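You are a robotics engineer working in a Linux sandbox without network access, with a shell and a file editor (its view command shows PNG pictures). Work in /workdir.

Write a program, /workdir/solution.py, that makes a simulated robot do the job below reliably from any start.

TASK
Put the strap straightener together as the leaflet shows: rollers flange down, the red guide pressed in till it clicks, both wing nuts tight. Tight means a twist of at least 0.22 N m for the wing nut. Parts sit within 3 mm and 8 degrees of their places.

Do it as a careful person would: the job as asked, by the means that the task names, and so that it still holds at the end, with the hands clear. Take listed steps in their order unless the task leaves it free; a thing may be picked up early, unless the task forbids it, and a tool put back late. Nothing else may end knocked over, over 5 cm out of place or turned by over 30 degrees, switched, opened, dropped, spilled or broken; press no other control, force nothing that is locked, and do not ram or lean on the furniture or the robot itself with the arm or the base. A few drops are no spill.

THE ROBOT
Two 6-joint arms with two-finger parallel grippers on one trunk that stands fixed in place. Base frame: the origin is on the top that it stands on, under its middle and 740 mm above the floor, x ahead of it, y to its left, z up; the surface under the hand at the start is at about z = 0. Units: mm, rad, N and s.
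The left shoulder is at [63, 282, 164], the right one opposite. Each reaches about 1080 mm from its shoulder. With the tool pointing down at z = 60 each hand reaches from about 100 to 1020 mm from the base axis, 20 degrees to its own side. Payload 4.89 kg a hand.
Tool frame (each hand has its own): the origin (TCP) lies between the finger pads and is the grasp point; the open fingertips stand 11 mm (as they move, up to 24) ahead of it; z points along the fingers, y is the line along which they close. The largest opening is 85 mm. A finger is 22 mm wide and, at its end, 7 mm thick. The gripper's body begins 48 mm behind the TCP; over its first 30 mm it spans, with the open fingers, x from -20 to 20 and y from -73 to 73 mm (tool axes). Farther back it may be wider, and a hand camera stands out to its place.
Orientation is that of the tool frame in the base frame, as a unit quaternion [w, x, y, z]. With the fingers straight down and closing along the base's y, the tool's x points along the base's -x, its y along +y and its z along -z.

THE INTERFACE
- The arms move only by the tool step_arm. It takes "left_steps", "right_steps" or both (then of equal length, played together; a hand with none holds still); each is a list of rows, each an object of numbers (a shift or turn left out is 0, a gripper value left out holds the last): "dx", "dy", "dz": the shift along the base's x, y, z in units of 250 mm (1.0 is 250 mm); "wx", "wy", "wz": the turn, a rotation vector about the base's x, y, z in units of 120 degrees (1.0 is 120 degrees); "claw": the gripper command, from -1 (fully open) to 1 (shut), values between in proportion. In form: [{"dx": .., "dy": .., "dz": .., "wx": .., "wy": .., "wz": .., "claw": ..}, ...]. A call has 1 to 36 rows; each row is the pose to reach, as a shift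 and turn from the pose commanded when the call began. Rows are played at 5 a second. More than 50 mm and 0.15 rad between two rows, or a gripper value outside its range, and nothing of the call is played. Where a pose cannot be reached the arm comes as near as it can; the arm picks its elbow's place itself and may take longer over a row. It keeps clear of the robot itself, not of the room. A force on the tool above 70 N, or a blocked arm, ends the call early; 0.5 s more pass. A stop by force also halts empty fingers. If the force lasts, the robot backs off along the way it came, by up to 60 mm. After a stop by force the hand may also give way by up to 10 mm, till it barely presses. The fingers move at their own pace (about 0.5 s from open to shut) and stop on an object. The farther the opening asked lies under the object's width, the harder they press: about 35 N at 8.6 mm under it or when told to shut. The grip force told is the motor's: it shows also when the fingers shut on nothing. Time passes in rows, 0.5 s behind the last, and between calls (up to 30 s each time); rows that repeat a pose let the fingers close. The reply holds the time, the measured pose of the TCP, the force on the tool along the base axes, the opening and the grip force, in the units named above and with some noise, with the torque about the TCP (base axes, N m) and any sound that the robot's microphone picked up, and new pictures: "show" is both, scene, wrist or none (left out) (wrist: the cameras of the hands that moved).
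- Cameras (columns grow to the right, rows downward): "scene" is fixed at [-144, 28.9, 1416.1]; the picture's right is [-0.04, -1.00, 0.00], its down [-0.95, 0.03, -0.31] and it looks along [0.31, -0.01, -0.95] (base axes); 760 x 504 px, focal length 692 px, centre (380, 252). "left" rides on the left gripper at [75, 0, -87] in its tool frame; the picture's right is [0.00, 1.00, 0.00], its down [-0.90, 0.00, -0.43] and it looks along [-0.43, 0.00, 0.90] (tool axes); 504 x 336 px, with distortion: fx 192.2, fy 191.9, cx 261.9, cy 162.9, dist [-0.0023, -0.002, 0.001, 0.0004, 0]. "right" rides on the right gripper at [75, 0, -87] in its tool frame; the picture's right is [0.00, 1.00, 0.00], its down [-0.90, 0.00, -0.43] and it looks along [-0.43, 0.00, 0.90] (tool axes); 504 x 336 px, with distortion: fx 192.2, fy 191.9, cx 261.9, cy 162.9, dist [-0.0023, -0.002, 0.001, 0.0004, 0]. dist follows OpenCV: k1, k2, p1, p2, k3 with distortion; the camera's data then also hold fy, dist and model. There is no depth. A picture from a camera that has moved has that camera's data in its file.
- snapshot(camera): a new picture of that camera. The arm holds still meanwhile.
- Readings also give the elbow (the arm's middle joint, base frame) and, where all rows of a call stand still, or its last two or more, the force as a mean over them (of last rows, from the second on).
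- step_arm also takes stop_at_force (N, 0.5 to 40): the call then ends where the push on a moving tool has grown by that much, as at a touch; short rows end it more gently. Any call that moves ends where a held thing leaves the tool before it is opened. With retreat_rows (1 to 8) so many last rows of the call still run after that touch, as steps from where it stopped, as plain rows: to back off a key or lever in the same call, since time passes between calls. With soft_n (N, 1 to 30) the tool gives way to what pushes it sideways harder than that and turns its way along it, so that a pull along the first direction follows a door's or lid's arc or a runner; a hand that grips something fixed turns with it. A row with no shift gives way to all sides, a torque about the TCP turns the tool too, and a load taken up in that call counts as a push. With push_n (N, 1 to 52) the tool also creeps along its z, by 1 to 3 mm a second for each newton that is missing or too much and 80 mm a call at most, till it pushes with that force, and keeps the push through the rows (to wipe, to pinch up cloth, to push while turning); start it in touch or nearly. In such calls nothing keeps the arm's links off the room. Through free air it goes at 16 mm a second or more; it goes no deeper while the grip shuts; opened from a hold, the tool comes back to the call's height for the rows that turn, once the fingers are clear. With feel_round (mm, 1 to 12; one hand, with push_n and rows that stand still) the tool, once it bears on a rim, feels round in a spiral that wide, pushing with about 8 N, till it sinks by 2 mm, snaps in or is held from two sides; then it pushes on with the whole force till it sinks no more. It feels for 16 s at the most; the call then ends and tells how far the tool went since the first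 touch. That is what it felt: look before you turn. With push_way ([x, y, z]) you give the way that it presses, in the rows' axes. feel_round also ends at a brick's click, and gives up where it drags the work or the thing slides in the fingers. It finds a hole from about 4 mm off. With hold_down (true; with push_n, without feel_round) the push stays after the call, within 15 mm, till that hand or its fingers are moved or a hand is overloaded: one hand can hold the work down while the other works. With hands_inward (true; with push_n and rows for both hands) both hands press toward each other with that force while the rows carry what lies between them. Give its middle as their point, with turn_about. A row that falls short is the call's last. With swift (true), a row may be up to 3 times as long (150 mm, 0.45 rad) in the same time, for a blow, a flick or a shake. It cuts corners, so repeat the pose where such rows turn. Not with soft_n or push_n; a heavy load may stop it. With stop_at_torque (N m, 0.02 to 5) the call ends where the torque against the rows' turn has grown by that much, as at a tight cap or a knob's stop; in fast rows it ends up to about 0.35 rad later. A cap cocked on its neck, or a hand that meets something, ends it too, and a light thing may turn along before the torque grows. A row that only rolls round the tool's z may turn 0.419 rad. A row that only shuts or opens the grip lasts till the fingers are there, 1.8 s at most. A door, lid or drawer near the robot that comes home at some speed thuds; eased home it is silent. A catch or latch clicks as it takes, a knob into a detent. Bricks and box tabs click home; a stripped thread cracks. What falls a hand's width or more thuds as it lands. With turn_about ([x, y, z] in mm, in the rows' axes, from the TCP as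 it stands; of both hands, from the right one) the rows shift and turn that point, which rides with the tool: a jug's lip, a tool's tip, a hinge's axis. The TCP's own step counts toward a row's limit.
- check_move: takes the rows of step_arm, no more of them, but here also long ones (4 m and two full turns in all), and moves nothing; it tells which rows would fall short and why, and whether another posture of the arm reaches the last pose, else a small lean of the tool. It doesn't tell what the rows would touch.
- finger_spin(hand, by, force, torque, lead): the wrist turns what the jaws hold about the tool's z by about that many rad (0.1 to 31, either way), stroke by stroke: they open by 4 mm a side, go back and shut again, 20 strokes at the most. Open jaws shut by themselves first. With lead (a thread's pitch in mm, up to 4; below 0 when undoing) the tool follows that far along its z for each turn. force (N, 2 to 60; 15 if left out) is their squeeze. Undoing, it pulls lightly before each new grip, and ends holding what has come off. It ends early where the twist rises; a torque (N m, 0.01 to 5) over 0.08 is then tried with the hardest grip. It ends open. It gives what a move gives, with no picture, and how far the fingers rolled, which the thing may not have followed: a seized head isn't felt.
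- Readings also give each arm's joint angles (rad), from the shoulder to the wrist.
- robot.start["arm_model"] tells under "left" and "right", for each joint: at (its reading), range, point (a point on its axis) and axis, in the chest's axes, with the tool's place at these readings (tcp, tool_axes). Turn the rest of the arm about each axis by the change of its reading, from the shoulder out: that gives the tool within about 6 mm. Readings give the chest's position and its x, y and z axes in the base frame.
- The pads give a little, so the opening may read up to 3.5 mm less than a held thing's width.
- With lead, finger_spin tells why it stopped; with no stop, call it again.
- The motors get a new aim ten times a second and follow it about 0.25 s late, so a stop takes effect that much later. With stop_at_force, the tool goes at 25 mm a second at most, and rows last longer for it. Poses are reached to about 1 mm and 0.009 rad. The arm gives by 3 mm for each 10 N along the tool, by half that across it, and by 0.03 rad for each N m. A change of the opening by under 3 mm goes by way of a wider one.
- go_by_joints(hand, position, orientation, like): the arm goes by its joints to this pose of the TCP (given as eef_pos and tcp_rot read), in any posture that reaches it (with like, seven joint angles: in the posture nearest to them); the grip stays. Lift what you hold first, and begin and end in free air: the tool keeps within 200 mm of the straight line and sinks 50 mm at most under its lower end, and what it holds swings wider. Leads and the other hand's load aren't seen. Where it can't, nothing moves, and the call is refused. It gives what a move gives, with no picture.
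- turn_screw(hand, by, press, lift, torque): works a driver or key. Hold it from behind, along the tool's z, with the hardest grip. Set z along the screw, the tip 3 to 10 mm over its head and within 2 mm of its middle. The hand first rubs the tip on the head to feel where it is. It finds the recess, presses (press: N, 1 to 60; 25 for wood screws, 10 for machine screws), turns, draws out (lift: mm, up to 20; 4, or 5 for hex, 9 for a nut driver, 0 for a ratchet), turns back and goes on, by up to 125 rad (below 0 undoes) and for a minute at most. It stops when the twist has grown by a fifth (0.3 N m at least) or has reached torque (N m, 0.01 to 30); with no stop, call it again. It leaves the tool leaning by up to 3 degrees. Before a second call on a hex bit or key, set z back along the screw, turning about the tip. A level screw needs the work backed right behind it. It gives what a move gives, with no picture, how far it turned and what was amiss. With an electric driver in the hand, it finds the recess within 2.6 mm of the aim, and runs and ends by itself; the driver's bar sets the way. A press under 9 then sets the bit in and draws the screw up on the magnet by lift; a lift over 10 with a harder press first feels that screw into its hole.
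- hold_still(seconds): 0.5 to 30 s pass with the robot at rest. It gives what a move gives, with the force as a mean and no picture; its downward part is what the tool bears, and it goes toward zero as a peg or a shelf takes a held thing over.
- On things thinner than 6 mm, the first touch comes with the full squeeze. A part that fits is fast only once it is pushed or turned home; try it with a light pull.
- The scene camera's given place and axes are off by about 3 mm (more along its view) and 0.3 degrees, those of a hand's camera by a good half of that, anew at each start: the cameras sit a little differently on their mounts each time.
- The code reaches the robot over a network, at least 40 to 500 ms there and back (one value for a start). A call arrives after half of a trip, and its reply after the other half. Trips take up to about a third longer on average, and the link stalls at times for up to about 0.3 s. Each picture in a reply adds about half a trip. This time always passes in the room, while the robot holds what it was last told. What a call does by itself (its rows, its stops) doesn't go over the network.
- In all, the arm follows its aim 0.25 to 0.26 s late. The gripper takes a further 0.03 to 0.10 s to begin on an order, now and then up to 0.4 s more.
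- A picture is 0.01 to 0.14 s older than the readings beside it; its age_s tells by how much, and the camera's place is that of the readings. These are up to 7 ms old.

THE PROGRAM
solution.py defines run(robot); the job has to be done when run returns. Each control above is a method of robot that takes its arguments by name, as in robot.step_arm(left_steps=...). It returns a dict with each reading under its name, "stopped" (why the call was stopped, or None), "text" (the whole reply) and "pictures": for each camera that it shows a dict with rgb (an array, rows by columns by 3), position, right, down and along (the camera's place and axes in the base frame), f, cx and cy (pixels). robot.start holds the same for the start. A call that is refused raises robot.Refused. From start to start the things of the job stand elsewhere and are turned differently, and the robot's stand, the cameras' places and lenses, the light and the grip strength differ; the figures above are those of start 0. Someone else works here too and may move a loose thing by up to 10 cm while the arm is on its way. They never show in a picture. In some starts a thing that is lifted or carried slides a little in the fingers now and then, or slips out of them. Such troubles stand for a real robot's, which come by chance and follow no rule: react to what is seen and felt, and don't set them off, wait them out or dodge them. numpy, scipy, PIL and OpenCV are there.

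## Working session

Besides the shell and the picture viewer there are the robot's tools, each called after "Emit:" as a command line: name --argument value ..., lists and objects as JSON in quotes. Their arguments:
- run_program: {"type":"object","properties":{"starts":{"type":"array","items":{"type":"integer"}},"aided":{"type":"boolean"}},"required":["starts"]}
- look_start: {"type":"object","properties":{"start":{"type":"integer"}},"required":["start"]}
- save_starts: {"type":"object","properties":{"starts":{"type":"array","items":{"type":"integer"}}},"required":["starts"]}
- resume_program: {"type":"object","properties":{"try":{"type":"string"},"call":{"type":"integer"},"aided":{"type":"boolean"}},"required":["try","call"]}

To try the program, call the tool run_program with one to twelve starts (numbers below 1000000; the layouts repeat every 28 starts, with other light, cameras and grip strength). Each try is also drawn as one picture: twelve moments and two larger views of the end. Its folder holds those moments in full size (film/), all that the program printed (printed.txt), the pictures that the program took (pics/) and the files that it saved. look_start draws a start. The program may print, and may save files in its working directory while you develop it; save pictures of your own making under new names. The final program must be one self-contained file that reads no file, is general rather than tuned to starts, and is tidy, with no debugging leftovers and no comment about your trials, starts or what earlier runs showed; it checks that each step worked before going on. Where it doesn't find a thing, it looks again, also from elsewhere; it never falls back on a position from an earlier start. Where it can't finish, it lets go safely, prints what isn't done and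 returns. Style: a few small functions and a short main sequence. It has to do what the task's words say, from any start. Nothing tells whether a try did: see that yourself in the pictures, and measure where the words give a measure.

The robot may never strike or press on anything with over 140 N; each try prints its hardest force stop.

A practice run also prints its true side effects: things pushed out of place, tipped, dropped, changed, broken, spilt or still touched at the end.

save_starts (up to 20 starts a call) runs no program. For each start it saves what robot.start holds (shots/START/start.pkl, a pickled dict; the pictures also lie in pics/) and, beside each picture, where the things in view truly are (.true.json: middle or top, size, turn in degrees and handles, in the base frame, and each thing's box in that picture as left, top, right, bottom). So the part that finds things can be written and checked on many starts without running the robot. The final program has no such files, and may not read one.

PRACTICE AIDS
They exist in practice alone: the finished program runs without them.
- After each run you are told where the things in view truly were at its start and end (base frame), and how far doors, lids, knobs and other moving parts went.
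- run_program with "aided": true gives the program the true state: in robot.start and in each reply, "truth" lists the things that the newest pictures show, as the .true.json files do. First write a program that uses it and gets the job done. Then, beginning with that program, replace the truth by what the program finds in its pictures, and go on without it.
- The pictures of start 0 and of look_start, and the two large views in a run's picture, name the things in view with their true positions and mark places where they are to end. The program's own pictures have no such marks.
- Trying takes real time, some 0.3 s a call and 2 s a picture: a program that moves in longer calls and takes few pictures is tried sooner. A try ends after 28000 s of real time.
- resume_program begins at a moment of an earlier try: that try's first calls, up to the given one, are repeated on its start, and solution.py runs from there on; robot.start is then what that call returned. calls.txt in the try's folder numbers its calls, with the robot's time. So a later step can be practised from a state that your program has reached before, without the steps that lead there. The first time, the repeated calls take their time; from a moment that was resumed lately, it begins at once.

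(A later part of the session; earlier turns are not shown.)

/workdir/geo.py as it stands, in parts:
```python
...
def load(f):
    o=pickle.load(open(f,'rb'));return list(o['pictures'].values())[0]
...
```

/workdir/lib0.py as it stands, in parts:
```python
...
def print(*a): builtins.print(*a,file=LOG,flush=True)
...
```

Emit:
run_program --starts '[38,39,40,41,42,43,44,45,46,47]' --aided true

```text
start 38: the program ran to its end; ended at 2193 s after 1089 calls; force stops 0; side effects: none; picture: runs/031_start38/film.png
truly, at the start (base frame, mm): straightener base middle [260.0, -28.0, 30.0], turned -90.0 degrees; axle middle [278.0, 324.0, 28.0], turned -67.0 degrees; roller middle [164.0, 14.0, 11.0], turned 57.0 degrees; axle middle [289.0, 296.0, 28.0], turned -67.0 degrees; roller middle [212.0, -279.0, 11.0], turned 0.0 degrees; axle middle [301.0, 269.0, 28.0], turned -67.0 degrees; roller middle [207.0, 237.0, 11.0], turned -43.0 degrees; axle middle [313.0, 241.0, 28.0], turned -67.0 degrees; roller middle [357.0, -264.0, 11.0], turned -11.0 degrees; axle middle [325.0, 213.0, 28.0], turned -67.0 degrees; roller middle [463.0, -8.0, 11.0], turned -45.0 degrees; brass spacer middle [155.0, -184.0, 11.0], turned -91.0 degrees; cover plate middle [366.0, -19.0, 17.0], turned -85.0 degrees; wing nut middle [375.0, -146.0, 10.0], turned 3.0 degrees; strap guide middle [298.0, -348.0, 17.0], turned -75.0 degrees; leaflet middle [602.0, -173.0, 133.0], turned -90.0 degrees
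truly, at the end (base frame, mm): straightener base middle [259.0, -28.0, 30.0], turned -90.0 degrees; axle middle [245.0, -96.0, 30.0], turned -75.0 degrees; roller middle [245.0, 16.0, 29.0], turned 92.0 degrees; axle middle [272.0, -69.0, 30.0], turned -75.0 degrees; roller middle [272.0, -12.0, 29.0], turned 28.0 degrees; axle middle [245.0, -40.0, 30.0], turned -45.0 degrees; roller middle [245.0, -96.0, 29.0], turned 42.0 degrees; axle middle [272.0, -13.0, 30.0], turned -60.0 degrees; roller middle [272.0, -68.0, 29.0], turned -102.0 degrees; axle middle [245.0, 16.0, 30.0], turned -68.0 degrees; roller middle [246.0, -40.0, 29.0], turned -23.0 degrees; brass spacer middle [278.0, 48.0, 29.0], turned -94.0 degrees; brass spacer middle [278.0, -128.0, 29.0], turned -23.0 degrees; cover plate middle [262.0, -41.0, 43.0], turned -90.0 degrees; wing nut middle [277.0, -128.0, 56.0], turned 118.0 degrees; wing nut middle [278.0, 48.0, 56.0], turned 141.0 degrees
DROPPED axle 0 at [304.7, 166.3, 124.5, -91.3, -0.0] way
DROPPED orange roller 8 at [335.6, -203.2, 124.0, -8.2, -11.4] way
DROPPED spacer 11 at [96.4, -78.5, 123.8, -179.4, 28.5] lift
DROPPED cover 13 at [313.0, -29.3, 124.8, 92.8, 0.0] way
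stopped in row 4 (right hand): the force on the tool changed by as much as was asked; the commanded pose now lies on the row's line, as far along as the tool got
stopped in row 2 (right hand): the force on the tool changed by as much as was asked; the commanded pose now lies on the row's line, as far along as the tool got
DROPPED wing nut 14 at [143.2, -121.0, 124.8, -21.9, -4.0] lift
The straightener is put together.

start 39: the program ran to its end; ended at 5465 s after 2661 calls; force stops 0; side effects: none; picture: runs/031_start39/film.png
truly, at the start (base frame, mm): straightener base middle [199.0, -84.0, 30.0], turned -77.0 degrees; roller middle [190.0, 127.0, 11.0], turned -146.0 degrees; roller middle [203.0, -327.0, 11.0], turned 150.0 degrees; roller middle [303.0, 175.0, 11.0], turned -13.0 degrees; roller middle [223.0, -256.0, 11.0], turned -153.0 degrees; roller middle [398.0, 39.0, 11.0], turned -157.0 degrees; brass spacer middle [44.0, -145.0, 11.0], turned 163.0 degrees; brass spacer middle [8.0, -96.0, 11.0], turned -64.0 degrees; cover plate middle [326.0, -90.0, 17.0], turned -90.0 degrees; wing nut middle [27.0, -273.0, 10.0], turned -177.0 degrees; wing nut middle [379.0, -321.0, 10.0], turned 22.0 degrees; strap guide middle [380.0, -228.0, 17.0], turned -20.0 degrees; woven hamper middle [550.0, 350.0, 90.0], turned -85.0 degrees; leaflet middle [553.0, -40.0, 133.0], turned -85.0 degrees; plate rest middle [325.0, -90.0, 7.0], turned -90.0 degrees
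truly, at the end (base frame, mm): straightener base middle [198.0, -84.0, 30.0], turned -77.0 degrees; roller middle [175.0, -44.0, 29.0], turned -168.0 degrees; roller middle [201.0, -153.0, 29.0], turned -84.0 degrees; roller middle [188.0, -99.0, 29.0], turned -114.0 degrees; cover plate middle [204.0, -95.0, 43.0], turned -77.0 degrees; wing nut middle [16.0, -278.0, 12.0], turned 177.0 degrees; wing nut middle [199.0, -6.0, 56.0], turned -144.0 degrees; strap guide middle [173.0, 25.0, 25.0], turned 102.0 degrees; brass pin middle [235.0, -465.0, 23.0], turned -90.0 degrees; basket handle middle [210.0, -515.0, 65.0], turned -90.0 degrees; brass pin middle [185.0, -465.0, 23.0], turned -90.0 degrees; plate rest middle [325.0, -90.0, 7.0], turned -90.0 degrees; handle holder middle [210.0, -490.0, 12.0], turned -90.0 degrees; leaflet middle [553.0, -40.0, 133.0], turned -85.0 degrees
DROPPED axle 1 at [63.4, 138.0, 124.5, -199.3, 0.8] lift
DROPPED orange roller 6 at [226.4, -255.1, 124.7, 13.4, 10.4] lift
DROPPED spacer 10 at [43.6, -145.4, 124.4, -120.0, 2.8] lift
DROPPED cover 13 at [324.1, -88.9, 125.7, 89.8, -4.4] lift
DROPPED wing nut 15 at [26.0, -274.2, 125.2, -86.9, 0.2] lift
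the part is not where it was seen
the part is not where it was seen
the part has gone
the part is not to be seen
no grasp is in reach
the part is not where it was seen
the part is not to be seen
the part is not where it was seen
the part is not to be seen
the part is not where it was seen
the part is not to be seen
the part is not to be seen
the part is not to be seen
the part is not to be seen
the part is not to be seen
the part is not to be seen
no grasp is in reach
the part is not to be seen
Not done: wing nut

start 40: the program ran to its end; ended at 5312 s after 2288 calls; force stops 1, the hardest at 70 N; side effects: none; picture: runs/031_start40/film.png
truly, at the start (base frame, mm): straightener base middle [277.0, -17.0, 30.0], turned -89.0 degrees; roller middle [265.0, 157.0, 11.0], turned 162.0 degrees; roller middle [129.0, -75.0, 11.0], turned 168.0 degrees; roller middle [365.0, 116.0, 11.0], turned -102.0 degrees; roller middle [401.0, -178.0, 11.0], turned 165.0 degrees; roller middle [109.0, 83.0, 11.0], turned 105.0 degrees; brass spacer middle [219.0, -190.0, 11.0], turned -60.0 degrees; brass spacer middle [177.0, -1.0, 11.0], turned 81.0 degrees; cover plate middle [378.0, -27.0, 17.0], turned -92.0 degrees; wing nut middle [149.0, -202.0, 10.0], turned -106.0 degrees; wing nut middle [440.0, -116.0, 10.0], turned 88.0 degrees; strap guide middle [43.0, -231.0, 17.0], turned 135.0 degrees; woven hamper middle [600.0, 400.0, 90.0], turned -85.0 degrees; leaflet middle [621.0, 39.0, 133.0], turned -90.0 degrees; plate rest middle [378.0, -27.0, 7.0], turned -92.0 degrees
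truly, at the end (base frame, mm): straightener base middle [276.0, -17.0, 30.0], turned -89.0 degrees; roller middle [263.0, -30.0, 29.0], turned 150.0 degrees; roller middle [289.0, -1.0, 29.0], turned 153.0 degrees; roller middle [262.0, 26.0, 29.0], turned -114.0 degrees; roller middle [291.0, -58.0, 29.0], turned -145.0 degrees; roller middle [264.0, -85.0, 29.0], turned -45.0 degrees; brass spacer middle [298.0, -118.0, 29.0], turned -75.0 degrees; brass spacer middle [294.0, 58.0, 29.0], turned 82.0 degrees; cover plate middle [343.0, -28.0, 14.0], turned -89.0 degrees; wing nut middle [149.0, -202.0, 10.0], turned -106.0 degrees; wing nut middle [440.0, -116.0, 10.0], turned 88.0 degrees; strap guide middle [274.0, 94.0, 25.0], turned -89.0 degrees; basket handle middle [260.0, -465.0, 65.0], turned -90.0 degrees; brass pin middle [285.0, -415.0, 23.0], turned -90.0 degrees; brass pin middle [235.0, -415.0, 23.0], turned -90.0 degrees; handle holder middle [260.0, -440.0, 12.0], turned -90.0 degrees
DROPPED axle 4 at [172.0, 269.9, 123.3, 134.6, -14.6] lift
DROPPED orange roller 8 at [402.0, -177.0, 125.3, 81.5, 7.5] lift
DROPPED spacer 11 at [269.2, -144.6, 124.4, 35.3, -0.1] way
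DROPPED cover 13 at [350.9, -26.4, 124.1, 88.7, 0.2] way
stopped in row 6 (left hand): the force on the tool changed by as much as was asked; the commanded pose now lies on the row's line, as far along as the tool got
stopped in row 5 (left hand): the force on the tool changed by as much as was asked; the commanded pose now lies on the row's line, as far along as the tool got
stopped in row 6 (left hand): the force on the tool changed by as much as was asked; the commanded pose now lies on the row's line, as far along as the tool got
stopped in row 6 (left hand): the force on the tool changed by as much as was asked; the commanded pose now lies on the row's line, as far along as the tool got
stopped in row 17 (left hand): the force on the tool passed its limit at 70 N (the readings are from after the stop); the commanded pose is now the measured one
stopped in row 5 (left hand): the force on the tool changed by as much as was asked; the commanded pose now lies on the row's line, as far along as the tool got
no grasp is in reach
stopped in row 6 (left hand): the force on the tool changed by as much as was asked; the commanded pose now lies on the row's line, as far along as the tool got
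no grasp is in reach
the fingers did not close on the part
no grasp is in reach
no grasp is in reach
no grasp is in reach
the part is not to be seen
the part is not to be seen
the part is not to be seen
the part is not to be seen
no grasp is in reach
no grasp is in reach
Not done: cover, wing nut, wing nut

start 41: the program did not end by itself; ended at 882 s after 475 calls; force stops 0; side effects: none; picture: runs/031_start41/film.png
truly, at the start (base frame, mm): straightener base middle [263.0, -65.0, 30.0], turned -86.0 degrees; axle middle [246.0, 284.0, 28.0], turned -78.0 degrees; roller middle [136.0, 36.0, 11.0], turned 70.0 degrees; axle middle [252.0, 255.0, 28.0], turned -78.0 degrees; roller middle [165.0, -93.0, 11.0], turned 16.0 degrees; axle middle [258.0, 225.0, 28.0], turned -78.0 degrees; roller middle [25.0, 182.0, 11.0], turned -51.0 degrees; axle middle [265.0, 196.0, 28.0], turned -78.0 degrees; roller middle [94.0, -266.0, 11.0], turned -39.0 degrees; axle middle [271.0, 167.0, 28.0], turned -78.0 degrees; roller middle [345.0, 204.0, 11.0], turned 167.0 degrees; brass spacer middle [393.0, -133.0, 11.0], turned -27.0 degrees; brass spacer middle [408.0, -175.0, 11.0], turned -137.0 degrees; cover plate middle [371.0, 36.0, 17.0], turned -88.0 degrees; wing nut middle [447.0, 52.0, 10.0], turned -42.0 degrees; wing nut middle [292.0, -271.0, 10.0], turned -104.0 degrees
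truly, at the end (base frame, mm): straightener base middle [263.0, -65.0, 30.0], turned -86.0 degrees; axle middle [279.0, -104.0, 30.0], turned -83.0 degrees; roller middle [247.0, -22.0, 29.0], turned 52.0 degrees; axle middle [250.0, -78.0, 30.0], turned -73.0 degrees; roller middle [275.0, -49.0, 29.0], turned 14.0 degrees; axle middle [275.0, -48.0, 30.0], turned -63.0 degrees; roller middle [25.0, 182.0, 11.0], turned -51.0 degrees; axle middle [246.0, -22.0, 30.0], turned -69.0 degrees; roller middle [94.0, -266.0, 11.0], turned -39.0 degrees; axle middle [254.0, -134.0, 30.0], turned -133.0 degrees; roller middle [323.0, 26.0, 11.0], turned 80.0 degrees; brass spacer middle [393.0, -133.0, 11.0], turned -27.0 degrees; brass spacer middle [408.0, -175.0, 11.0], turned -137.0 degrees; cover plate middle [371.0, 36.0, 17.0], turned -88.0 degrees; wing nut middle [447.0, 52.0, 10.0], turned -42.0 degrees; wing nut middle [292.0, -271.0, 10.0], turned -104.0 degrees
DROPPED axle 0 at [271.8, 168.6, 124.6, -93.3, -4.0] lift
stopped in row 2 (left hand): the force on the tool changed by as much as was asked; the commanded pose now lies on the row's line, as far along as the tool got
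stopped in row 3 (right hand): the force on the tool changed by as much as was asked; the commanded pose now lies on the row's line, as far along as the tool got
DROPPED white roller 7 at [282.9, 16.0, 126.5, 57.4, -0.1] way

start 42: the program ran to its end; ended at 3704 s after 1599 calls; force stops 0; side effects: none; picture: runs/031_start42/film.png
truly, at the start (base frame, mm): straightener base middle [262.0, 27.0, 30.0], turned -91.0 degrees; roller middle [390.0, 235.0, 11.0], turned 93.0 degrees; roller middle [263.0, -177.0, 11.0], turned 4.0 degrees; roller middle [133.0, -26.0, 11.0], turned 141.0 degrees; roller middle [392.0, -77.0, 11.0], turned -29.0 degrees; roller middle [255.0, 223.0, 11.0], turned 39.0 degrees; brass spacer middle [-2.0, -294.0, 11.0], turned -166.0 degrees; brass spacer middle [340.0, -248.0, 11.0], turned -82.0 degrees; cover plate middle [386.0, 65.0, 17.0], turned -92.0 degrees; wing nut middle [174.0, -106.0, 10.0], turned 80.0 degrees; wing nut middle [404.0, -293.0, 10.0], turned -8.0 degrees; strap guide middle [378.0, -131.0, 17.0], turned -125.0 degrees; leaflet middle [609.0, -590.0, 133.0], turned -90.0 degrees; leaflet middle [549.0, 6.0, 133.0], turned -91.0 degrees; plate rest middle [385.0, 65.0, 7.0], turned -92.0 degrees; woven hamper middle [600.0, 450.0, 90.0], turned -85.0 degrees
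truly, at the end (base frame, mm): straightener base middle [262.0, 27.0, 30.0], turned -91.0 degrees; axle middle [275.0, -13.0, 30.0], turned -50.0 degrees; roller middle [247.0, -41.0, 29.0], turned 126.0 degrees; roller middle [275.0, -14.0, 29.0], turned -54.0 degrees; roller middle [249.0, 71.0, 29.0], turned -172.0 degrees; roller middle [276.0, 43.0, 29.0], turned -75.0 degrees; roller middle [249.0, 15.0, 29.0], turned 32.0 degrees; brass spacer middle [279.0, -74.0, 29.0], turned -159.0 degrees; brass spacer middle [282.0, 102.0, 29.0], turned -59.0 degrees; cover plate middle [342.0, 49.0, 13.0], turned -91.0 degrees; wing nut middle [174.0, -106.0, 10.0], turned 80.0 degrees; wing nut middle [404.0, -293.0, 10.0], turned -8.0 degrees; strap guide middle [264.0, 139.0, 25.0], turned -90.0 degrees; basket handle middle [260.0, -415.0, 65.0], turned -90.0 degrees; brass pin middle [285.0, -365.0, 23.0], turned -90.0 degrees; brass pin middle [235.0, -365.0, 23.0], turned -90.0 degrees
stopped in row 7 (left hand): the held thing left the tool; the commanded pose is now the measured one
DROPPED axle 2 at [97.7, 155.9, 125.2, -158.7, -1.4] lift
the part has gone
the part is not where it was seen
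DROPPED orange roller 8 at [266.6, -173.9, 125.2, 30.0, -25.5] lift
DROPPED spacer 11 at [6.5, -284.1, 124.7, -129.9, 28.3] lift
DROPPED cover 13 at [349.4, 49.6, 123.6, 88.5, 0.2] way
stopped in row 4 (left hand): the force on the tool changed by as much as was asked; the commanded pose now lies on the row's line, as far along as the tool got
no grasp is in reach
no grasp is in reach
no grasp is in reach
no grasp is in reach
the part is not where it was seen
no grasp is in reach
no grasp is in reach
no grasp is in reach
no grasp is in reach
the part is not where it was seen
no grasp is in reach
no grasp is in reach
Not done: cover, wing nut, wing nut

start 43: the program ran to its end; ended at 2597 s after 1231 calls; force stops 0; side effects: none; picture: runs/031_start43/film.png
truly, at the start (base frame, mm): straightener base middle [263.0, 585.0, 30.0], turned -88.0 degrees; axle middle [79.0, 771.0, 28.0], turned -73.0 degrees; roller middle [366.0, 811.0, 11.0], turned -105.0 degrees; axle middle [88.0, 742.0, 28.0], turned -73.0 degrees; roller middle [10.0, 299.0, 11.0], turned 12.0 degrees; axle middle [97.0, 714.0, 28.0], turned -73.0 degrees; roller middle [182.0, 850.0, 11.0], turned -76.0 degrees; axle middle [106.0, 685.0, 28.0], turned -73.0 degrees; roller middle [257.0, 405.0, 11.0], turned 78.0 degrees; axle middle [115.0, 656.0, 28.0], turned -73.0 degrees; roller middle [146.0, 932.0, 11.0], turned -78.0 degrees; brass spacer middle [434.0, 338.0, 11.0], turned -85.0 degrees; brass spacer middle [378.0, 289.0, 11.0], turned -100.0 degrees; cover plate middle [393.0, 493.0, 17.0], turned -87.0 degrees; wing nut middle [180.0, 613.0, 10.0], turned -176.0 degrees; wing nut middle [253.0, 327.0, 10.0], turned -55.0 degrees
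truly, at the end (base frame, mm): straightener base middle [262.0, 584.0, 30.0], turned -88.0 degrees; axle middle [277.0, 544.0, 30.0], turned -41.0 degrees; roller middle [247.0, 627.0, 29.0], turned -111.0 degrees; axle middle [251.0, 515.0, 30.0], turned -75.0 degrees; axle middle [249.0, 571.0, 30.0], turned 167.0 degrees; roller middle [252.0, 515.0, 29.0], turned -129.0 degrees; axle middle [275.0, 600.0, 30.0], turned -43.0 degrees; axle middle [247.0, 627.0, 30.0], turned -41.0 degrees; roller middle [249.0, 571.0, 29.0], turned -81.0 degrees; brass spacer middle [278.0, 660.0, 29.0], turned -6.0 degrees; cover plate middle [265.0, 572.0, 43.0], turned -88.0 degrees; wing nut middle [278.0, 660.0, 56.0], turned -18.0 degrees; wing nut middle [285.0, 484.0, 56.0], turned 146.0 degrees; strap guide middle [258.0, 695.0, 25.0], turned -88.0 degrees; plate rest middle [392.0, 493.0, 7.0], turned -87.0 degrees; axle holder middle [96.0, 715.0, 10.0], turned -73.0 degrees
DROPPED axle 3 at [84.6, 744.5, 125.2, 179.6, -21.4] lift
the part has gone
DROPPED white roller 9 at [184.2, 852.5, 124.6, 48.5, -14.5] lift
DROPPED spacer 11 at [382.0, 287.4, 125.1, -34.7, -4.1] lift
DROPPED cover 13 at [393.2, 497.8, 125.6, 92.5, -3.2] lift
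DROPPED wing nut 15 at [298.4, 450.2, 124.9, -17.7, -0.1] way
The straightener is put together.

start 44: the program ran to its end; ended at 2359 s after 1103 calls; force stops 0; side effects: none; picture: runs/031_start44/film.png
truly, at the start (base frame, mm): straightener base middle [271.0, -100.0, 30.0], turned -94.0 degrees; roller middle [401.0, 154.0, 11.0], turned 29.0 degrees; roller middle [105.0, -135.0, 11.0], turned 49.0 degrees; roller middle [134.0, 23.0, 11.0], turned 140.0 degrees; roller middle [439.0, -357.0, 11.0], turned 110.0 degrees; roller middle [140.0, 135.0, 11.0], turned 138.0 degrees; brass spacer middle [383.0, -305.0, 11.0], turned 73.0 degrees; brass spacer middle [125.0, -193.0, 11.0], turned -2.0 degrees; cover plate middle [388.0, -59.0, 17.0], turned -103.0 degrees; wing nut middle [176.0, -121.0, 10.0], turned 163.0 degrees; strap guide middle [417.0, -415.0, 17.0], turned 16.0 degrees; leaflet middle [566.0, -86.0, 133.0], turned -86.0 degrees; leaflet middle [609.0, -690.0, 133.0], turned -90.0 degrees; woven hamper middle [600.0, 350.0, 90.0], turned -85.0 degrees; handle holder middle [260.0, -490.0, 12.0], turned -90.0 degrees; plate rest middle [387.0, -59.0, 7.0], turned -103.0 degrees
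truly, at the end (base frame, mm): straightener base middle [266.0, -97.0, 30.0], turned -96.0 degrees; axle middle [245.0, -164.0, 30.0], turned -81.0 degrees; roller middle [246.0, -164.0, 29.0], turned 6.0 degrees; axle middle [275.0, -139.0, 30.0], turned -96.0 degrees; roller middle [281.0, -83.0, 29.0], turned 100.0 degrees; axle middle [251.0, -108.0, 30.0], turned -79.0 degrees; roller middle [256.0, -53.0, 29.0], turned 177.0 degrees; roller middle [275.0, -139.0, 29.0], turned 80.0 degrees; roller middle [251.0, -108.0, 29.0], turned 74.0 degrees; brass spacer middle [275.0, -199.0, 29.0], turned 75.0 degrees; brass spacer middle [293.0, -23.0, 29.0], turned 2.0 degrees; cover plate middle [267.0, -110.0, 43.0], turned -96.0 degrees; wing nut middle [292.0, -24.0, 56.0], turned -53.0 degrees; wing nut middle [274.0, -199.0, 56.0], turned -24.0 degrees; strap guide middle [277.0, 14.0, 25.0], turned 84.0 degrees; plate rest middle [387.0, -59.0, 7.0], turned -103.0 degrees
DROPPED axle 2 at [250.9, 60.1, 124.3, -80.4, -11.1] way
the part has gone
DROPPED white roller 9 at [366.0, 248.3, 124.3, 0.2, -4.8] lift
DROPPED spacer 10 at [160.7, -157.4, 125.2, -75.9, 0.1] way
DROPPED cover 13 at [385.4, -63.0, 125.6, 77.2, 25.4] lift
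DROPPED wing nut 15 at [247.6, -360.3, 124.8, -103.3, -11.9] lift
the nut does not come tight
stopped in row 6 (left hand): the force on the tool changed by as much as was asked; the commanded pose now lies on the row's line, as far along as the tool got
stopped in row 5 (left hand): the force on the tool changed by as much as was asked; the commanded pose now lies on the row's line, as far along as the tool got
the nut does not come tight
row 1 steps farther than a row can; nothing moved
row 1 steps farther than a row can; nothing moved
row 1 steps farther than a row can; nothing moved
row 1 steps farther than a row can; nothing moved
row 1 steps farther than a row can; nothing moved
row 1 steps farther than a row can; nothing moved
row 1 steps farther than a row can; nothing moved
row 1 steps farther than a row can; nothing moved
row 1 steps farther than a row can; nothing moved
row 1 steps farther than a row can; nothing moved
row 1 steps farther than a row can; nothing moved
row 1 steps farther than a row can; nothing moved
row 1 steps farther than a row can; nothing moved
row 1 steps farther than a row can; nothing moved
Not done: wing nut

start 45: the program ran to its end; ended at 1780 s after 918 calls; force stops 0; side effects: none; picture: runs/031_start45/film.png
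truly, at the start (base frame, mm): straightener base middle [256.0, -16.0, 30.0], turned -90.0 degrees; roller middle [328.0, 187.0, 11.0], turned 151.0 degrees; roller middle [168.0, -181.0, 11.0], turned -162.0 degrees; roller middle [348.0, 289.0, 11.0], turned 152.0 degrees; roller middle [279.0, -275.0, 11.0], turned -9.0 degrees; roller middle [256.0, 341.0, 11.0], turned -118.0 degrees; brass spacer middle [268.0, -188.0, 11.0], turned 5.0 degrees; brass spacer middle [97.0, -75.0, 11.0], turned -124.0 degrees; cover plate middle [388.0, -50.0, 17.0], turned -99.0 degrees; wing nut middle [126.0, 43.0, 10.0], turned -102.0 degrees; strap guide middle [341.0, -226.0, 17.0], turned -19.0 degrees; leaflet middle [575.0, -162.0, 133.0], turned -91.0 degrees; woven hamper middle [600.0, 400.0, 90.0], turned -85.0 degrees; plate rest middle [387.0, -50.0, 7.0], turned -99.0 degrees
truly, at the end (base frame, mm): straightener base middle [254.0, -15.0, 30.0], turned -90.0 degrees; axle middle [241.0, -28.0, 30.0], turned -105.0 degrees; roller middle [241.0, 28.0, 29.0], turned 146.0 degrees; axle middle [268.0, 0.0, 30.0], turned -91.0 degrees; axle middle [241.0, 28.0, 30.0], turned -75.0 degrees; roller middle [241.0, -28.0, 29.0], turned -174.0 degrees; axle middle [241.0, -84.0, 30.0], turned 23.0 degrees; axle middle [268.0, -56.0, 30.0], turned -85.0 degrees; roller middle [241.0, -84.0, 29.0], turned -43.0 degrees; cover plate middle [257.0, -28.0, 43.0], turned -90.0 degrees; wing nut middle [273.0, 60.0, 56.0], turned 50.0 degrees; wing nut middle [273.0, -116.0, 56.0], turned -60.0 degrees; strap guide middle [254.0, 96.0, 25.0], turned 89.0 degrees; plate rest middle [387.0, -50.0, 7.0], turned -99.0 degrees; axle holder middle [76.0, 196.0, 10.0], turned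 -118.0 degrees; leaflet middle [575.0, -162.0, 133.0], turned -91.0 degrees
DROPPED axle 0 at [63.0, 168.4, 124.7, -188.0, 3.9] lift
DROPPED white roller 7 at [347.8, 288.5, 124.7, -11.8, 0.9] lift
DROPPED spacer 10 at [94.9, -78.8, 126.1, -89.0, -12.7] lift
DROPPED guide 12 at [339.7, -226.2, 125.0, -18.6, 7.0] lift
DROPPED wing nut 14 at [184.0, 49.2, 126.3, -61.0, -0.3] way
The straightener is put together.

start 46: the program ran to its end; ended at 5807 s after 2657 calls; force stops 0; side effects: none; picture: runs/031_start46/film.png
truly, at the start (base frame, mm): straightener base middle [248.0, 11.0, 30.0], turned -84.0 degrees; roller middle [217.0, 245.0, 11.0], turned -79.0 degrees; roller middle [100.0, -11.0, 11.0], turned 146.0 degrees; roller middle [385.0, 265.0, 11.0], turned -12.0 degrees; roller middle [62.0, -119.0, 11.0], turned -152.0 degrees; roller middle [294.0, 237.0, 11.0], turned -127.0 degrees; brass spacer middle [112.0, -119.0, 11.0], turned 104.0 degrees; brass spacer middle [189.0, -264.0, 11.0], turned -144.0 degrees; cover plate middle [367.0, 6.0, 17.0], turned -99.0 degrees; wing nut middle [159.0, -80.0, 10.0], turned 127.0 degrees; wing nut middle [237.0, -263.0, 10.0], turned 159.0 degrees; strap guide middle [291.0, -179.0, 17.0], turned -131.0 degrees; woven hamper middle [600.0, 450.0, 90.0], turned -85.0 degrees; leaflet middle [619.0, 99.0, 133.0], turned -90.0 degrees; leaflet middle [609.0, -590.0, 133.0], turned -90.0 degrees; plate rest middle [366.0, 6.0, 7.0], turned -99.0 degrees
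truly, at the end (base frame, mm): straightener base middle [247.0, 11.0, 30.0], turned -83.0 degrees; roller middle [235.0, -2.0, 29.0], turned 133.0 degrees; roller middle [241.0, -58.0, 29.0], turned -17.0 degrees; roller middle [228.0, 53.0, 29.0], turned -135.0 degrees; brass spacer middle [278.0, -87.0, 29.0], turned -146.0 degrees; cover plate middle [251.0, 0.0, 43.0], turned -83.0 degrees; wing nut middle [155.0, -75.0, 12.0], turned 120.0 degrees; wing nut middle [257.0, 88.0, 56.0], turned 140.0 degrees; strap guide middle [234.0, 122.0, 25.0], turned -84.0 degrees; basket handle middle [260.0, -415.0, 65.0], turned -90.0 degrees; brass pin middle [285.0, -365.0, 23.0], turned -90.0 degrees; brass pin middle [235.0, -365.0, 23.0], turned -90.0 degrees; handle holder middle [260.0, -390.0, 12.0], turned -90.0 degrees; shopping basket middle [290.0, -590.0, 55.0], turned -90.0 degrees; leaflet middle [609.0, -590.0, 133.0], turned -90.0 degrees; basket handle middle [260.0, -765.0, 65.0], turned -90.0 degrees
DROPPED axle 1 at [127.1, 160.8, 125.0, -58.3, -13.0] lift
DROPPED orange roller 6 at [103.9, -9.9, 124.9, -176.4, 3.1] lift
the part has gone
DROPPED spacer 10 at [112.2, -119.1, 125.4, -82.8, -9.9] lift
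DROPPED cover 13 at [366.0, 7.8, 125.2, 81.2, -3.6] lift
DROPPED wing nut 14 at [159.0, -79.2, 124.5, -53.1, 3.0] lift
the part is not to be seen
the part is not to be seen
the part is not to be seen
the part is not where it was seen
no grasp is in reach
the part is not to be seen
the part is not to be seen
the part is not to be seen
the part is not to be seen
the part is not where it was seen
no grasp is in reach
the part is not to be seen
the part is not to be seen
the part is not to be seen
the part is not to be seen
the part is not to be seen
the part is not to be seen
Not done: wing nut

start 47: the program ran to its end; ended at 2918 s after 1317 calls; force stops 0; side effects: none; picture: runs/031_start47/film.png
truly, at the start (base frame, mm): straightener base middle [255.0, 51.0, 30.0], turned -82.0 degrees; axle middle [251.0, 369.0, 28.0], turned -110.0 degrees; roller middle [379.0, 285.0, 11.0], turned -156.0 degrees; axle middle [241.0, 341.0, 28.0], turned -110.0 degrees; roller middle [399.0, -194.0, 11.0], turned -25.0 degrees; axle middle [230.0, 313.0, 28.0], turned -110.0 degrees; roller middle [323.0, 473.0, 11.0], turned 127.0 degrees; axle middle [220.0, 285.0, 28.0], turned -110.0 degrees; roller middle [158.0, 167.0, 11.0], turned 179.0 degrees; axle middle [209.0, 257.0, 28.0], turned -110.0 degrees; roller middle [70.0, 168.0, 11.0], turned -139.0 degrees; brass spacer middle [450.0, 23.0, 11.0], turned -110.0 degrees; brass spacer middle [327.0, -159.0, 11.0], turned 73.0 degrees; cover plate middle [374.0, 87.0, 17.0], turned -97.0 degrees; wing nut middle [221.0, -117.0, 10.0], turned 171.0 degrees; wing nut middle [51.0, -197.0, 10.0], turned -34.0 degrees
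truly, at the end (base frame, mm): straightener base middle [253.0, 52.0, 30.0], turned -82.0 degrees; axle middle [250.0, -18.0, 30.0], turned -66.0 degrees; roller middle [242.0, 37.0, 29.0], turned -165.0 degrees; axle middle [242.0, 37.0, 30.0], turned -127.0 degrees; roller middle [273.0, 13.0, 29.0], turned 80.0 degrees; axle middle [264.0, 69.0, 30.0], turned -97.0 degrees; roller middle [250.0, -18.0, 29.0], turned 141.0 degrees; axle middle [234.0, 93.0, 30.0], turned -78.0 degrees; roller middle [265.0, 69.0, 29.0], turned -177.0 degrees; axle middle [272.0, 14.0, 30.0], turned -133.0 degrees; roller middle [234.0, 93.0, 29.0], turned -164.0 degrees; cover plate middle [258.0, 39.0, 43.0], turned -82.0 degrees; wing nut middle [261.0, 129.0, 56.0], turned -119.0 degrees; wing nut middle [287.0, -45.0, 56.0], turned -146.0 degrees; strap guide middle [237.0, 162.0, 25.0], turned 99.0 degrees; plate rest middle [374.0, 87.0, 7.0], turned -96.0 degrees
DROPPED axle 0 at [209.3, 251.7, 125.2, -91.4, -21.1] lift
the part has gone
DROPPED white roller 7 at [379.7, 284.5, 125.4, 85.7, 7.2] lift
DROPPED spacer 11 at [326.5, -159.1, 125.8, -50.1, -15.4] lift
stopped in row 5 (left hand): the force on the tool changed by as much as was asked; the commanded pose now lies on the row's line, as far along as the tool got
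stopped in row 6 (left hand): the force on the tool changed by as much as was asked; the commanded pose now lies on the row's line, as far along as the tool got
the part is not where it was seen
DROPPED guide 12 at [294.6, -55.8, 124.7, -25.7, 0.1] way
stopped in row 5 (left hand): the force on the tool changed by as much as was asked; the commanded pose now lies on the row's line, as far along as the tool got
DROPPED wing nut 14 at [220.3, -117.3, 124.2, -9.6, 3.9] lift
The straightener is put together.
```

```bash
cd /workdir; python3 t30.py 031 | sed 's/ at \[[^-]*->/ ->/' | sed "s/'roller \[[-0-9, ]*29\] t0',* *//g" | cut -c1-190; tail -5 runs/031_start41/printed.txt; tail -8 runs/031_start41/log.txt | cut -c1-250; tail -3 runs/031_start41/calls.txt
```

```text
start38 13   93.3 TROUBLE  DROPPED axle 0 -> ['axle [-205, 59, 23] t0']
start38 58  473.4 TROUBLE  DROPPED orange roller 8 at -> []
start38 82  686.1 TROUBLE  DROPPED spacer 11 -> ['brass spacer [40, -245, 8] t90']
start38 121 1171.5 TROUBLE  DROPPED cover 13 -> ['brass spacer [-91, 31, 29] t0', 'brass spacer [86, 32, 29] t180', 'cover plate [-17, 88, 19] t3']
start38 151 1526.8 TROUBLE  DROPPED wing nut 14 -> ['brass spacer [88, 32, 29] t180', 'wing nut [12, -88, 7] t121']
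start39 17  140.3 TROUBLE  DROPPED axle 1 -> []
start39 53  457.6 TROUBLE  DROPPED orange roller 6 at -> ['roller [160, 61, 16] t96']
start39 89  825.8 TROUBLE  DROPPED spacer 10 -> []
start39 113 1075.9 TROUBLE  DROPPED cover 13 -> []
start39 133 1454.3 TROUBLE  DROPPED wing nut 15 -> ['wing nut [137, -208, 12] t45']
start40 33  287.9 TROUBLE  DROPPED axle 4 -> ['axle [-339, -64, 4] t90']
start40 72  688.3 TROUBLE  DROPPED orange roller 8 at -> ['axle [57, -1, 30] t180']
start40 97  961.5 TROUBLE  DROPPED spacer 11 -> ['axle [57, -2, 30] t180', 'brass spacer [113, 4, 29] t0']
start40 116 1207.7 TROUBLE  DROPPED cover 13 -> ['axle [56, -1, 30] t180']
start42 14  stopped in row 7 (left hand): the held th -> ['axle [-75, -4, 22] t90']
start42 44  365.3 TROUBLE  DROPPED axle 2 -> ['axle [-130, -115, 15] t121']
start42 120 1144.6 TROUBLE  DROPPED orange roller 8 at -> ['axle [1, 0, 30] t179']
start42 144 1461.6 TROUBLE  DROPPED spacer 11 -> ['axle [1, 0, 30] t180']
start42 164 1727.4 TROUBLE  DROPPED cover 13 -> ['axle [0, 0, 30] t180', 'cover plate [-35, 92, 13] t22']
start43 26  229.8 TROUBLE  DROPPED axle 3 -> ['axle [-158, -225, 4] t90']
start43 77  741.6 TROUBLE  DROPPED white roller 9 at  -> []
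start43 97  934.8 TROUBLE  DROPPED spacer 11 -> ['brass spacer [385, 203, 11] t180']
start43 132 1279.4 TROUBLE  DROPPED cover 13 -> ['brass spacer [88, 33, 29] t180']
start43 166 2061.5 TROUBLE  DROPPED wing nut 15 -> ['brass spacer [88, 33, 29] t180', 'wing nut [171, 31, 8] t90']
start44 21  158.8 TROUBLE  DROPPED axle 2 -> ['axle [-170, -18, 23] t0']
start44 69  564.8 TROUBLE  DROPPED white roller 9 at  -> []
start44 85  693.4 TROUBLE  DROPPED spacer 10 -> []
start44 114  965.3 TROUBLE  DROPPED cover 13 -> []
start44 140 1439.3 TROUBLE  DROPPED wing nut 15 -> ['wing nut [207, 33, 10] t180']
start45 13   96.6 TROUBLE  DROPPED axle 0 -> ['axle [-220, -33, 4] t90']
start45 62  525.0 TROUBLE  DROPPED white roller 7 at  -> []
start45 86  746.0 TROUBLE  DROPPED spacer 10 -> []
start45 101  879.9 TROUBLE  DROPPED guide 12 -> ['strap guide [203, 129, 7] t90']
start45 142 1321.2 TROUBLE  DROPPED wing nut 14 -> []
start46 17  148.3 TROUBLE  DROPPED axle 1 -> ['axle [-176, -91, 28] t7']
start46 49  433.4 TROUBLE  DROPPED orange roller 6 at -> []
start46 84  784.0 TROUBLE  DROPPED spacer 10 -> ['brass spacer [17, -119, 8] t90']
start46 116 1206.8 TROUBLE  DROPPED cover 13 -> []
start46 132 1381.8 TROUBLE  DROPPED wing nut 14 -> ['wing nut [63, -87, 12] t45']
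start47 13   95.3 TROUBLE  DROPPED axle 0 -> ['axle [-161, -35, 4] t90']
start47 75  694.8 TROUBLE  DROPPED white roller 7 at  -> []
start47 103  974.0 TROUBLE  DROPPED spacer 11 -> ['brass spacer [129, 20, 8] t90', 'strap guide [149, -8, 7] t90']
start47 166 1751.3 TROUBLE  DROPPED guide 12 -> []
start47 220 2364.9 TROUBLE  DROPPED wing nut 14 -> []
DROPPED axle 0 at [271.8, 168.6, 124.6, -93.3, -4.0] lift
stopped in row 2 (left hand): the force on the tool changed by as much as was asked; the commanded pose now lies on the row's line, as far along as the tool got
stopped in row 3 (right hand): the force on the tool changed by as much as was asked; the commanded pose now lies on the row's line, as far along as the tool got
DROPPED white roller 7 at [282.9, 16.0, 126.5, 57.4, -0.1] way
 856.0 PIC 99 survey/looks/look [261.5, -36.8, 170.0, 94.0, 0.1]
 860.8 PIC 100 survey/looks/look [291.8, -63.6, 129.7, 3.8, -0.0]
 865.5 PIC 101 survey/looks/look [266.4, -95.9, 170.6, -86.2, -0.2]
 865.5 TRACK True 0.86 [249.6, -79.6, 0.0, -86.2, 0.0]
 865.5 ONBASE ora(279,-106,29 y-86 t0 s0) -0.00 [28.1 27.1 28.5]
 865.5 ONBASE whi(303,7,56 y150 t96 s0) 0.14 [-82.4  58.9  55.9]
 865.5 THINGS cov(372,34,17 y272 t0 s0) 0.74 spa(392,-134,11 y-18 t0 s0) 0.74 gui(247,-319,16 y6 t0 s0) 0.74 spa(407,-176,11 y-13 t0 s0) 0.72 whi(23,183,10 y14 t0 s0) 0.71 win(447,50,10 y48 t0 s0) 0.56 win(290,-272,10 y-13 t0 s0) 0.52 win(572,-55,24 
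 865.5 SURVEY 1111111000000000 cpu 237
473 865.5 s step_arm
474 865.7 s snapshot
475 882.1 s check_move
```

```bash
cd /workdir; ls -la --time-style=full-iso runs/031_start41 | cut -c24-; ls -la --time-style=full-iso runs/031_start4[0-7]/log.txt | cut -c24-; cat runs/031_start41/printed.txt | tail -3 | cut -c1-100; grep THINGS runs/031_start41/log.txt | tail -1 | cut -c1-900; ./ev 031_start44 1439 2400 200 | grep -vE "PIC|THINGS|ONBASE" | awk '{k=$3; if(k==p && $3 ~ /tighten/){n++; last=$0} else {if(n)print "   ...",n,last; n=0; print}; p=k}' | head -50
```

```text
ent    4096 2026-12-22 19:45:28.967160989 +0000 .
ent    4096 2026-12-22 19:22:32.971222783 +0000 ..
ent   10135 1970-01-01 00:00:00.000000000 +0000 calls.txt
ent    4096 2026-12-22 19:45:26.087161118 +0000 film
ent 1677452 1970-01-01 00:00:00.000000000 +0000 film.png
ent   24154 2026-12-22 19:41:43.475171115 +0000 log.txt
ent   12288 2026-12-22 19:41:01.853291485 +0000 pics
ent     444 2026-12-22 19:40:45.555173717 +0000 printed.txt
ent   66358 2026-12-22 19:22:12.375084549 +0000 solution.py
t 114981 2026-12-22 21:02:38.847094919 +0000 runs/031_start40/log.txt
t  24154 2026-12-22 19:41:43.475171115 +0000 runs/031_start41/log.txt
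t  84566 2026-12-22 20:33:57.383030375 +0000 runs/031_start42/log.txt
t  54733 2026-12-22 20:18:23.967072294 +0000 runs/031_start43/log.txt
t  51721 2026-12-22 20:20:41.275066127 +0000 runs/031_start44/log.txt
t  44316 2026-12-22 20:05:02.271108297 +0000 runs/031_start45/log.txt
t 129665 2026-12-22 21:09:06.043077530 +0000 runs/031_start46/log.txt
t  61824 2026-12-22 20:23:52.819057525 +0000 runs/031_start47/log.txt
stopped in row 2 (left hand): the force on the tool changed by as much as was asked; the commanded p
stopped in row 3 (right hand): the force on the tool changed by as much as was asked; the commanded 
DROPPED white roller 7 at [282.9, 16.0, 126.5, 57.4, -0.1] way
 865.5 THINGS cov(372,34,17 y272 t0 s0) 0.74 spa(392,-134,11 y-18 t0 s0) 0.74 gui(247,-319,16 y6 t0 s0) 0.74 spa(407,-176,11 y-13 t0 s0) 0.72 whi(23,183,10 y14 t0 s0) 0.71 win(447,50,10 y48 t0 s0) 0.56 win(290,-272,10 y-13 t0 s0) 0.52 win(572,-55,24 y121 t120 s0) 0.48 ora(93,-267,10 y-11 t0 s0) 0.78 whi(31,12,10 y-51 t180 s0) 0.56 spa(385,-575,8 y1 t90 s0) 0.56 spa(242,-407,29 y59 t0 s0) 0.42 cov(590,-192,3 y-2 t0 s0) 0.53 cov(619,343,3 y7 t0 s0) 0.52 axl(99,485,4 y-44 t90 s0) 0.37 cov(607,-458,17 y180 t0 s0) 0.59 axl(658,-641,22 y-18 t90 s0) 0.65 whi(3,34,10 y-4 t180 s0) 0.48 cov(579,-193,17 y-183 t0 s0) 0.48 axl(642,447,22 y-68 t90 s0) 0.50 axl(704,272,28 y-84 t0 s0) 0.38
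1439.3 TROUBLE  DROPPED wing nut 15 at [247.6, -360.3, 124.8, -103.3, -11.9] lift
1465.3 SURVEY 1111111111111110 cpu 247
1465.3 PLAN win(269,-331,10 y15 t0 s0) 0.36 left seat [269.3, -330.9, 26.3, -75.5, 0.0] [280.2, -202.5, 80.3, -4.3, 0.0] w 15 cost 0
1484.9 PLAN win(272,-324,10 y-11 t0 s0) 0.59 left seat [271.9, -323.9, 26.3, -101.5, 0.0] [280.2, -202.5, 80.3, -4.3, 0.0] w 15 cost 0
1527.2 l insert/press/step {'push_n': 10, 'feel_round': 4} [282.4, -197.0, 71.5] w 15.1 F [0.5, 1.3, 1.6] stopped in row 4 (left hand): it sank and bears again, or is held from two sides;  the left to
1532.7 l tighten/roll/step {'stop_at_torque': 0.25} [278.6, -202.3, 73.1] w 15.1 F [-7.3, -15.2, 2.2] 
   ... 19 1716.7 l tighten/roll/step {'stop_at_torque': 0.25} [282.0, -196.9, 72.4] w 14.7 F [0.0, -0.1, 0.1] 
1720.0 TROUBLE tighten the nut does not come tight
1746.1 ONCOVER win(284,-188,54 y154 t0 s0) 0.53 [76.6 35.7 53.9]
1746.1 SURVEY 1111111111111110 win(284,-188,54 y154 t0 s0) 0.53 cpu 256
1746.1 PLAN win(284,-188,54 y154 t0 s0) 0.53 left RELAY [283.7, -188.4, 70.7, -26.0, 0.0] [320.0, 112.0, 26.8, 330.0, 0.0] w 37.89999999999998 cost 110
1791.6 l pick_up/go/step {'stop_at_force': 8} [284.9, -191.7, 78.5] w 46.1 F [0.9, -1.0, 1.2] stopped in row 6 (left hand): TOUCH
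1791.6 TROUBLE pick_up/go stopped in row 6 (left hand): TOUCH
1819.3 ONCOVER win(283,-192,51 y-5 t0 s0) 0.46 [80.6 35.  51.2]
1819.3 SURVEY 1111111111111110 win(283,-192,51 y-5 t0 s0) 0.46 cpu 269
1819.3 PLAN win(283,-192,51 y-5 t0 s0) 0.46 left RELAY [282.8, -192.3, 68.0, -184.8, 0.0] [290.0, -307.9, 26.8, 180.0, 0.0] w 37.900000000000034 cost 127
1860.1 l pick_up/go/step {'stop_at_force': 8} [283.6, -193.8, 75.6] w 46.5 F [0.2, -0.2, 1.7] stopped in row 5 (left hand): TOUCH
1860.1 TROUBLE pick_up/go stopped in row 5 (left hand): TOUCH
1885.3 ONCOVER win(284,-189,52 y156 t0 s0) 0.49 [77.6 36.3 51.6]
1885.3 SURVEY 1111111111111110 win(284,-189,52 y156 t0 s0) 0.49 cpu 281
1885.3 PLAN win(284,-189,52 y156 t0 s0) 0.49 left RELAY [283.9, -189.3, 69.9, 66.1, 0.0] [320.0, 112.3, 28.3, 360.0, 0.0] w 14.815325108927084 cost 130
1954.9 SURVEY 1111111111111110 cpu 291
2089.4 PLAN win(310,112,10 y92 t0 s0) 0.45 right seat [309.5, 111.8, 26.3, 2.5, 0.0] [279.4, -199.5, 80.3, -4.5, 0.0] w 15 cost 0
2108.6 PLAN win(314,112,10 y92 t0 s0) 0.63 right seat [314.2, 111.9, 26.3, 2.3, 0.0] [279.4, -199.5, 80.3, -4.5, 0.0] w 15 cost 0
2144.3 r insert/press/step {'push_n': 10, 'feel_round': 4} [275.5, -196.1, 71.3] w 15.1 F [-0.1, -1.3, 0.1] stopped in row 4 (right hand): it sank and bears again, or is held from two sides;  the righ
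2149.8 r tighten/roll/step {'stop_at_torque': 0.25} [277.6, -200.4, 72.3] w 15.0 F [5.9, -16.1, 4.0] 
   ... 19 2332.2 r tighten/roll/step {'stop_at_torque': 0.25} [275.7, -196.6, 73.4] w 15.3 F [-0.1, 0.0, 0.1] 
2335.5 TROUBLE tighten the nut does not come tight
2358.1 END cpu 320
```

```bash
cd /workdir; cat > t48.py <<'E'
import pickle,glob,numpy as np
from scipy.spatial.transform import Rotation as R
out=[]
for f in sorted(glob.glob('runs/03[01]*/data.pkl')):
    D=pickle.load(open(f,'rb'));o=[]
    for a,d in zip(D,D[1:]):
        if 'insert/look' in a['tag'] and d['clock']-a['clock']>90 and sum(a['filled'])>=14:
            w,x,y,z=d['reply'][d['hand']+'_tcp_rot'];m=R.from_quat([x,y,z,w]).as_matrix();o.append((round(np.degrees(np.arccos(-m[2,2])),1),round(d['clock']-a['clock'])))
    print(f[5:17],o)
E
python3 t48.py; ls runs/031_start44/film
```

```text
030_start28/ [(np.float64(0.5), 181), (np.float64(1.3), 144)]
030_start29/ [(np.float64(3.8), 138), (np.float64(0.6), 144)]
030_start30/ [(np.float64(0.0), 181), (np.float64(0.6), 180)]
030_start31/ [(np.float64(2.1), 188), (np.float64(1.5), 189)]
030_start32/ [(np.float64(2.2), 169), (np.float64(0.8), 174)]
030_start33/ [(np.float64(1.2), 180), (np.float64(0.6), 180)]
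030_start34/ [(np.float64(0.2), 148), (np.float64(0.7), 147)]
030_start35/ [(np.float64(1.9), 178), (np.float64(0.3), 171)]
030_start36/ [(np.float64(1.0), 150), (np.float64(0.5), 152)]
030_start37/ [(np.float64(0.9), 144)]
031_start38/ [(np.float64(2.2), 160), (np.float64(1.3), 170)]
031_start39/ [(np.float64(0.6), 161)]
031_start40/ []
031_start42/ []
031_start43/ [(np.float64(0.3), 204), (np.float64(0.8), 201)]
031_start44/ [(np.float64(1.1), 204), (np.float64(6.8), 213)]
031_start45/ [(np.float64(1.6), 159), (np.float64(0.6), 164)]
031_start46/ [(np.float64(1.4), 206)]
031_start47/ [(np.float64(3.6), 191), (np.float64(0.6), 203)]
00_0s.png
01_76s.png
02_133s.png
03_201s.png
04_319s.png
05_513s.png
06_794s.png
07_1079s.png
08_1328s.png
09_1556s.png
10_1950s.png
11_2359s.png
```

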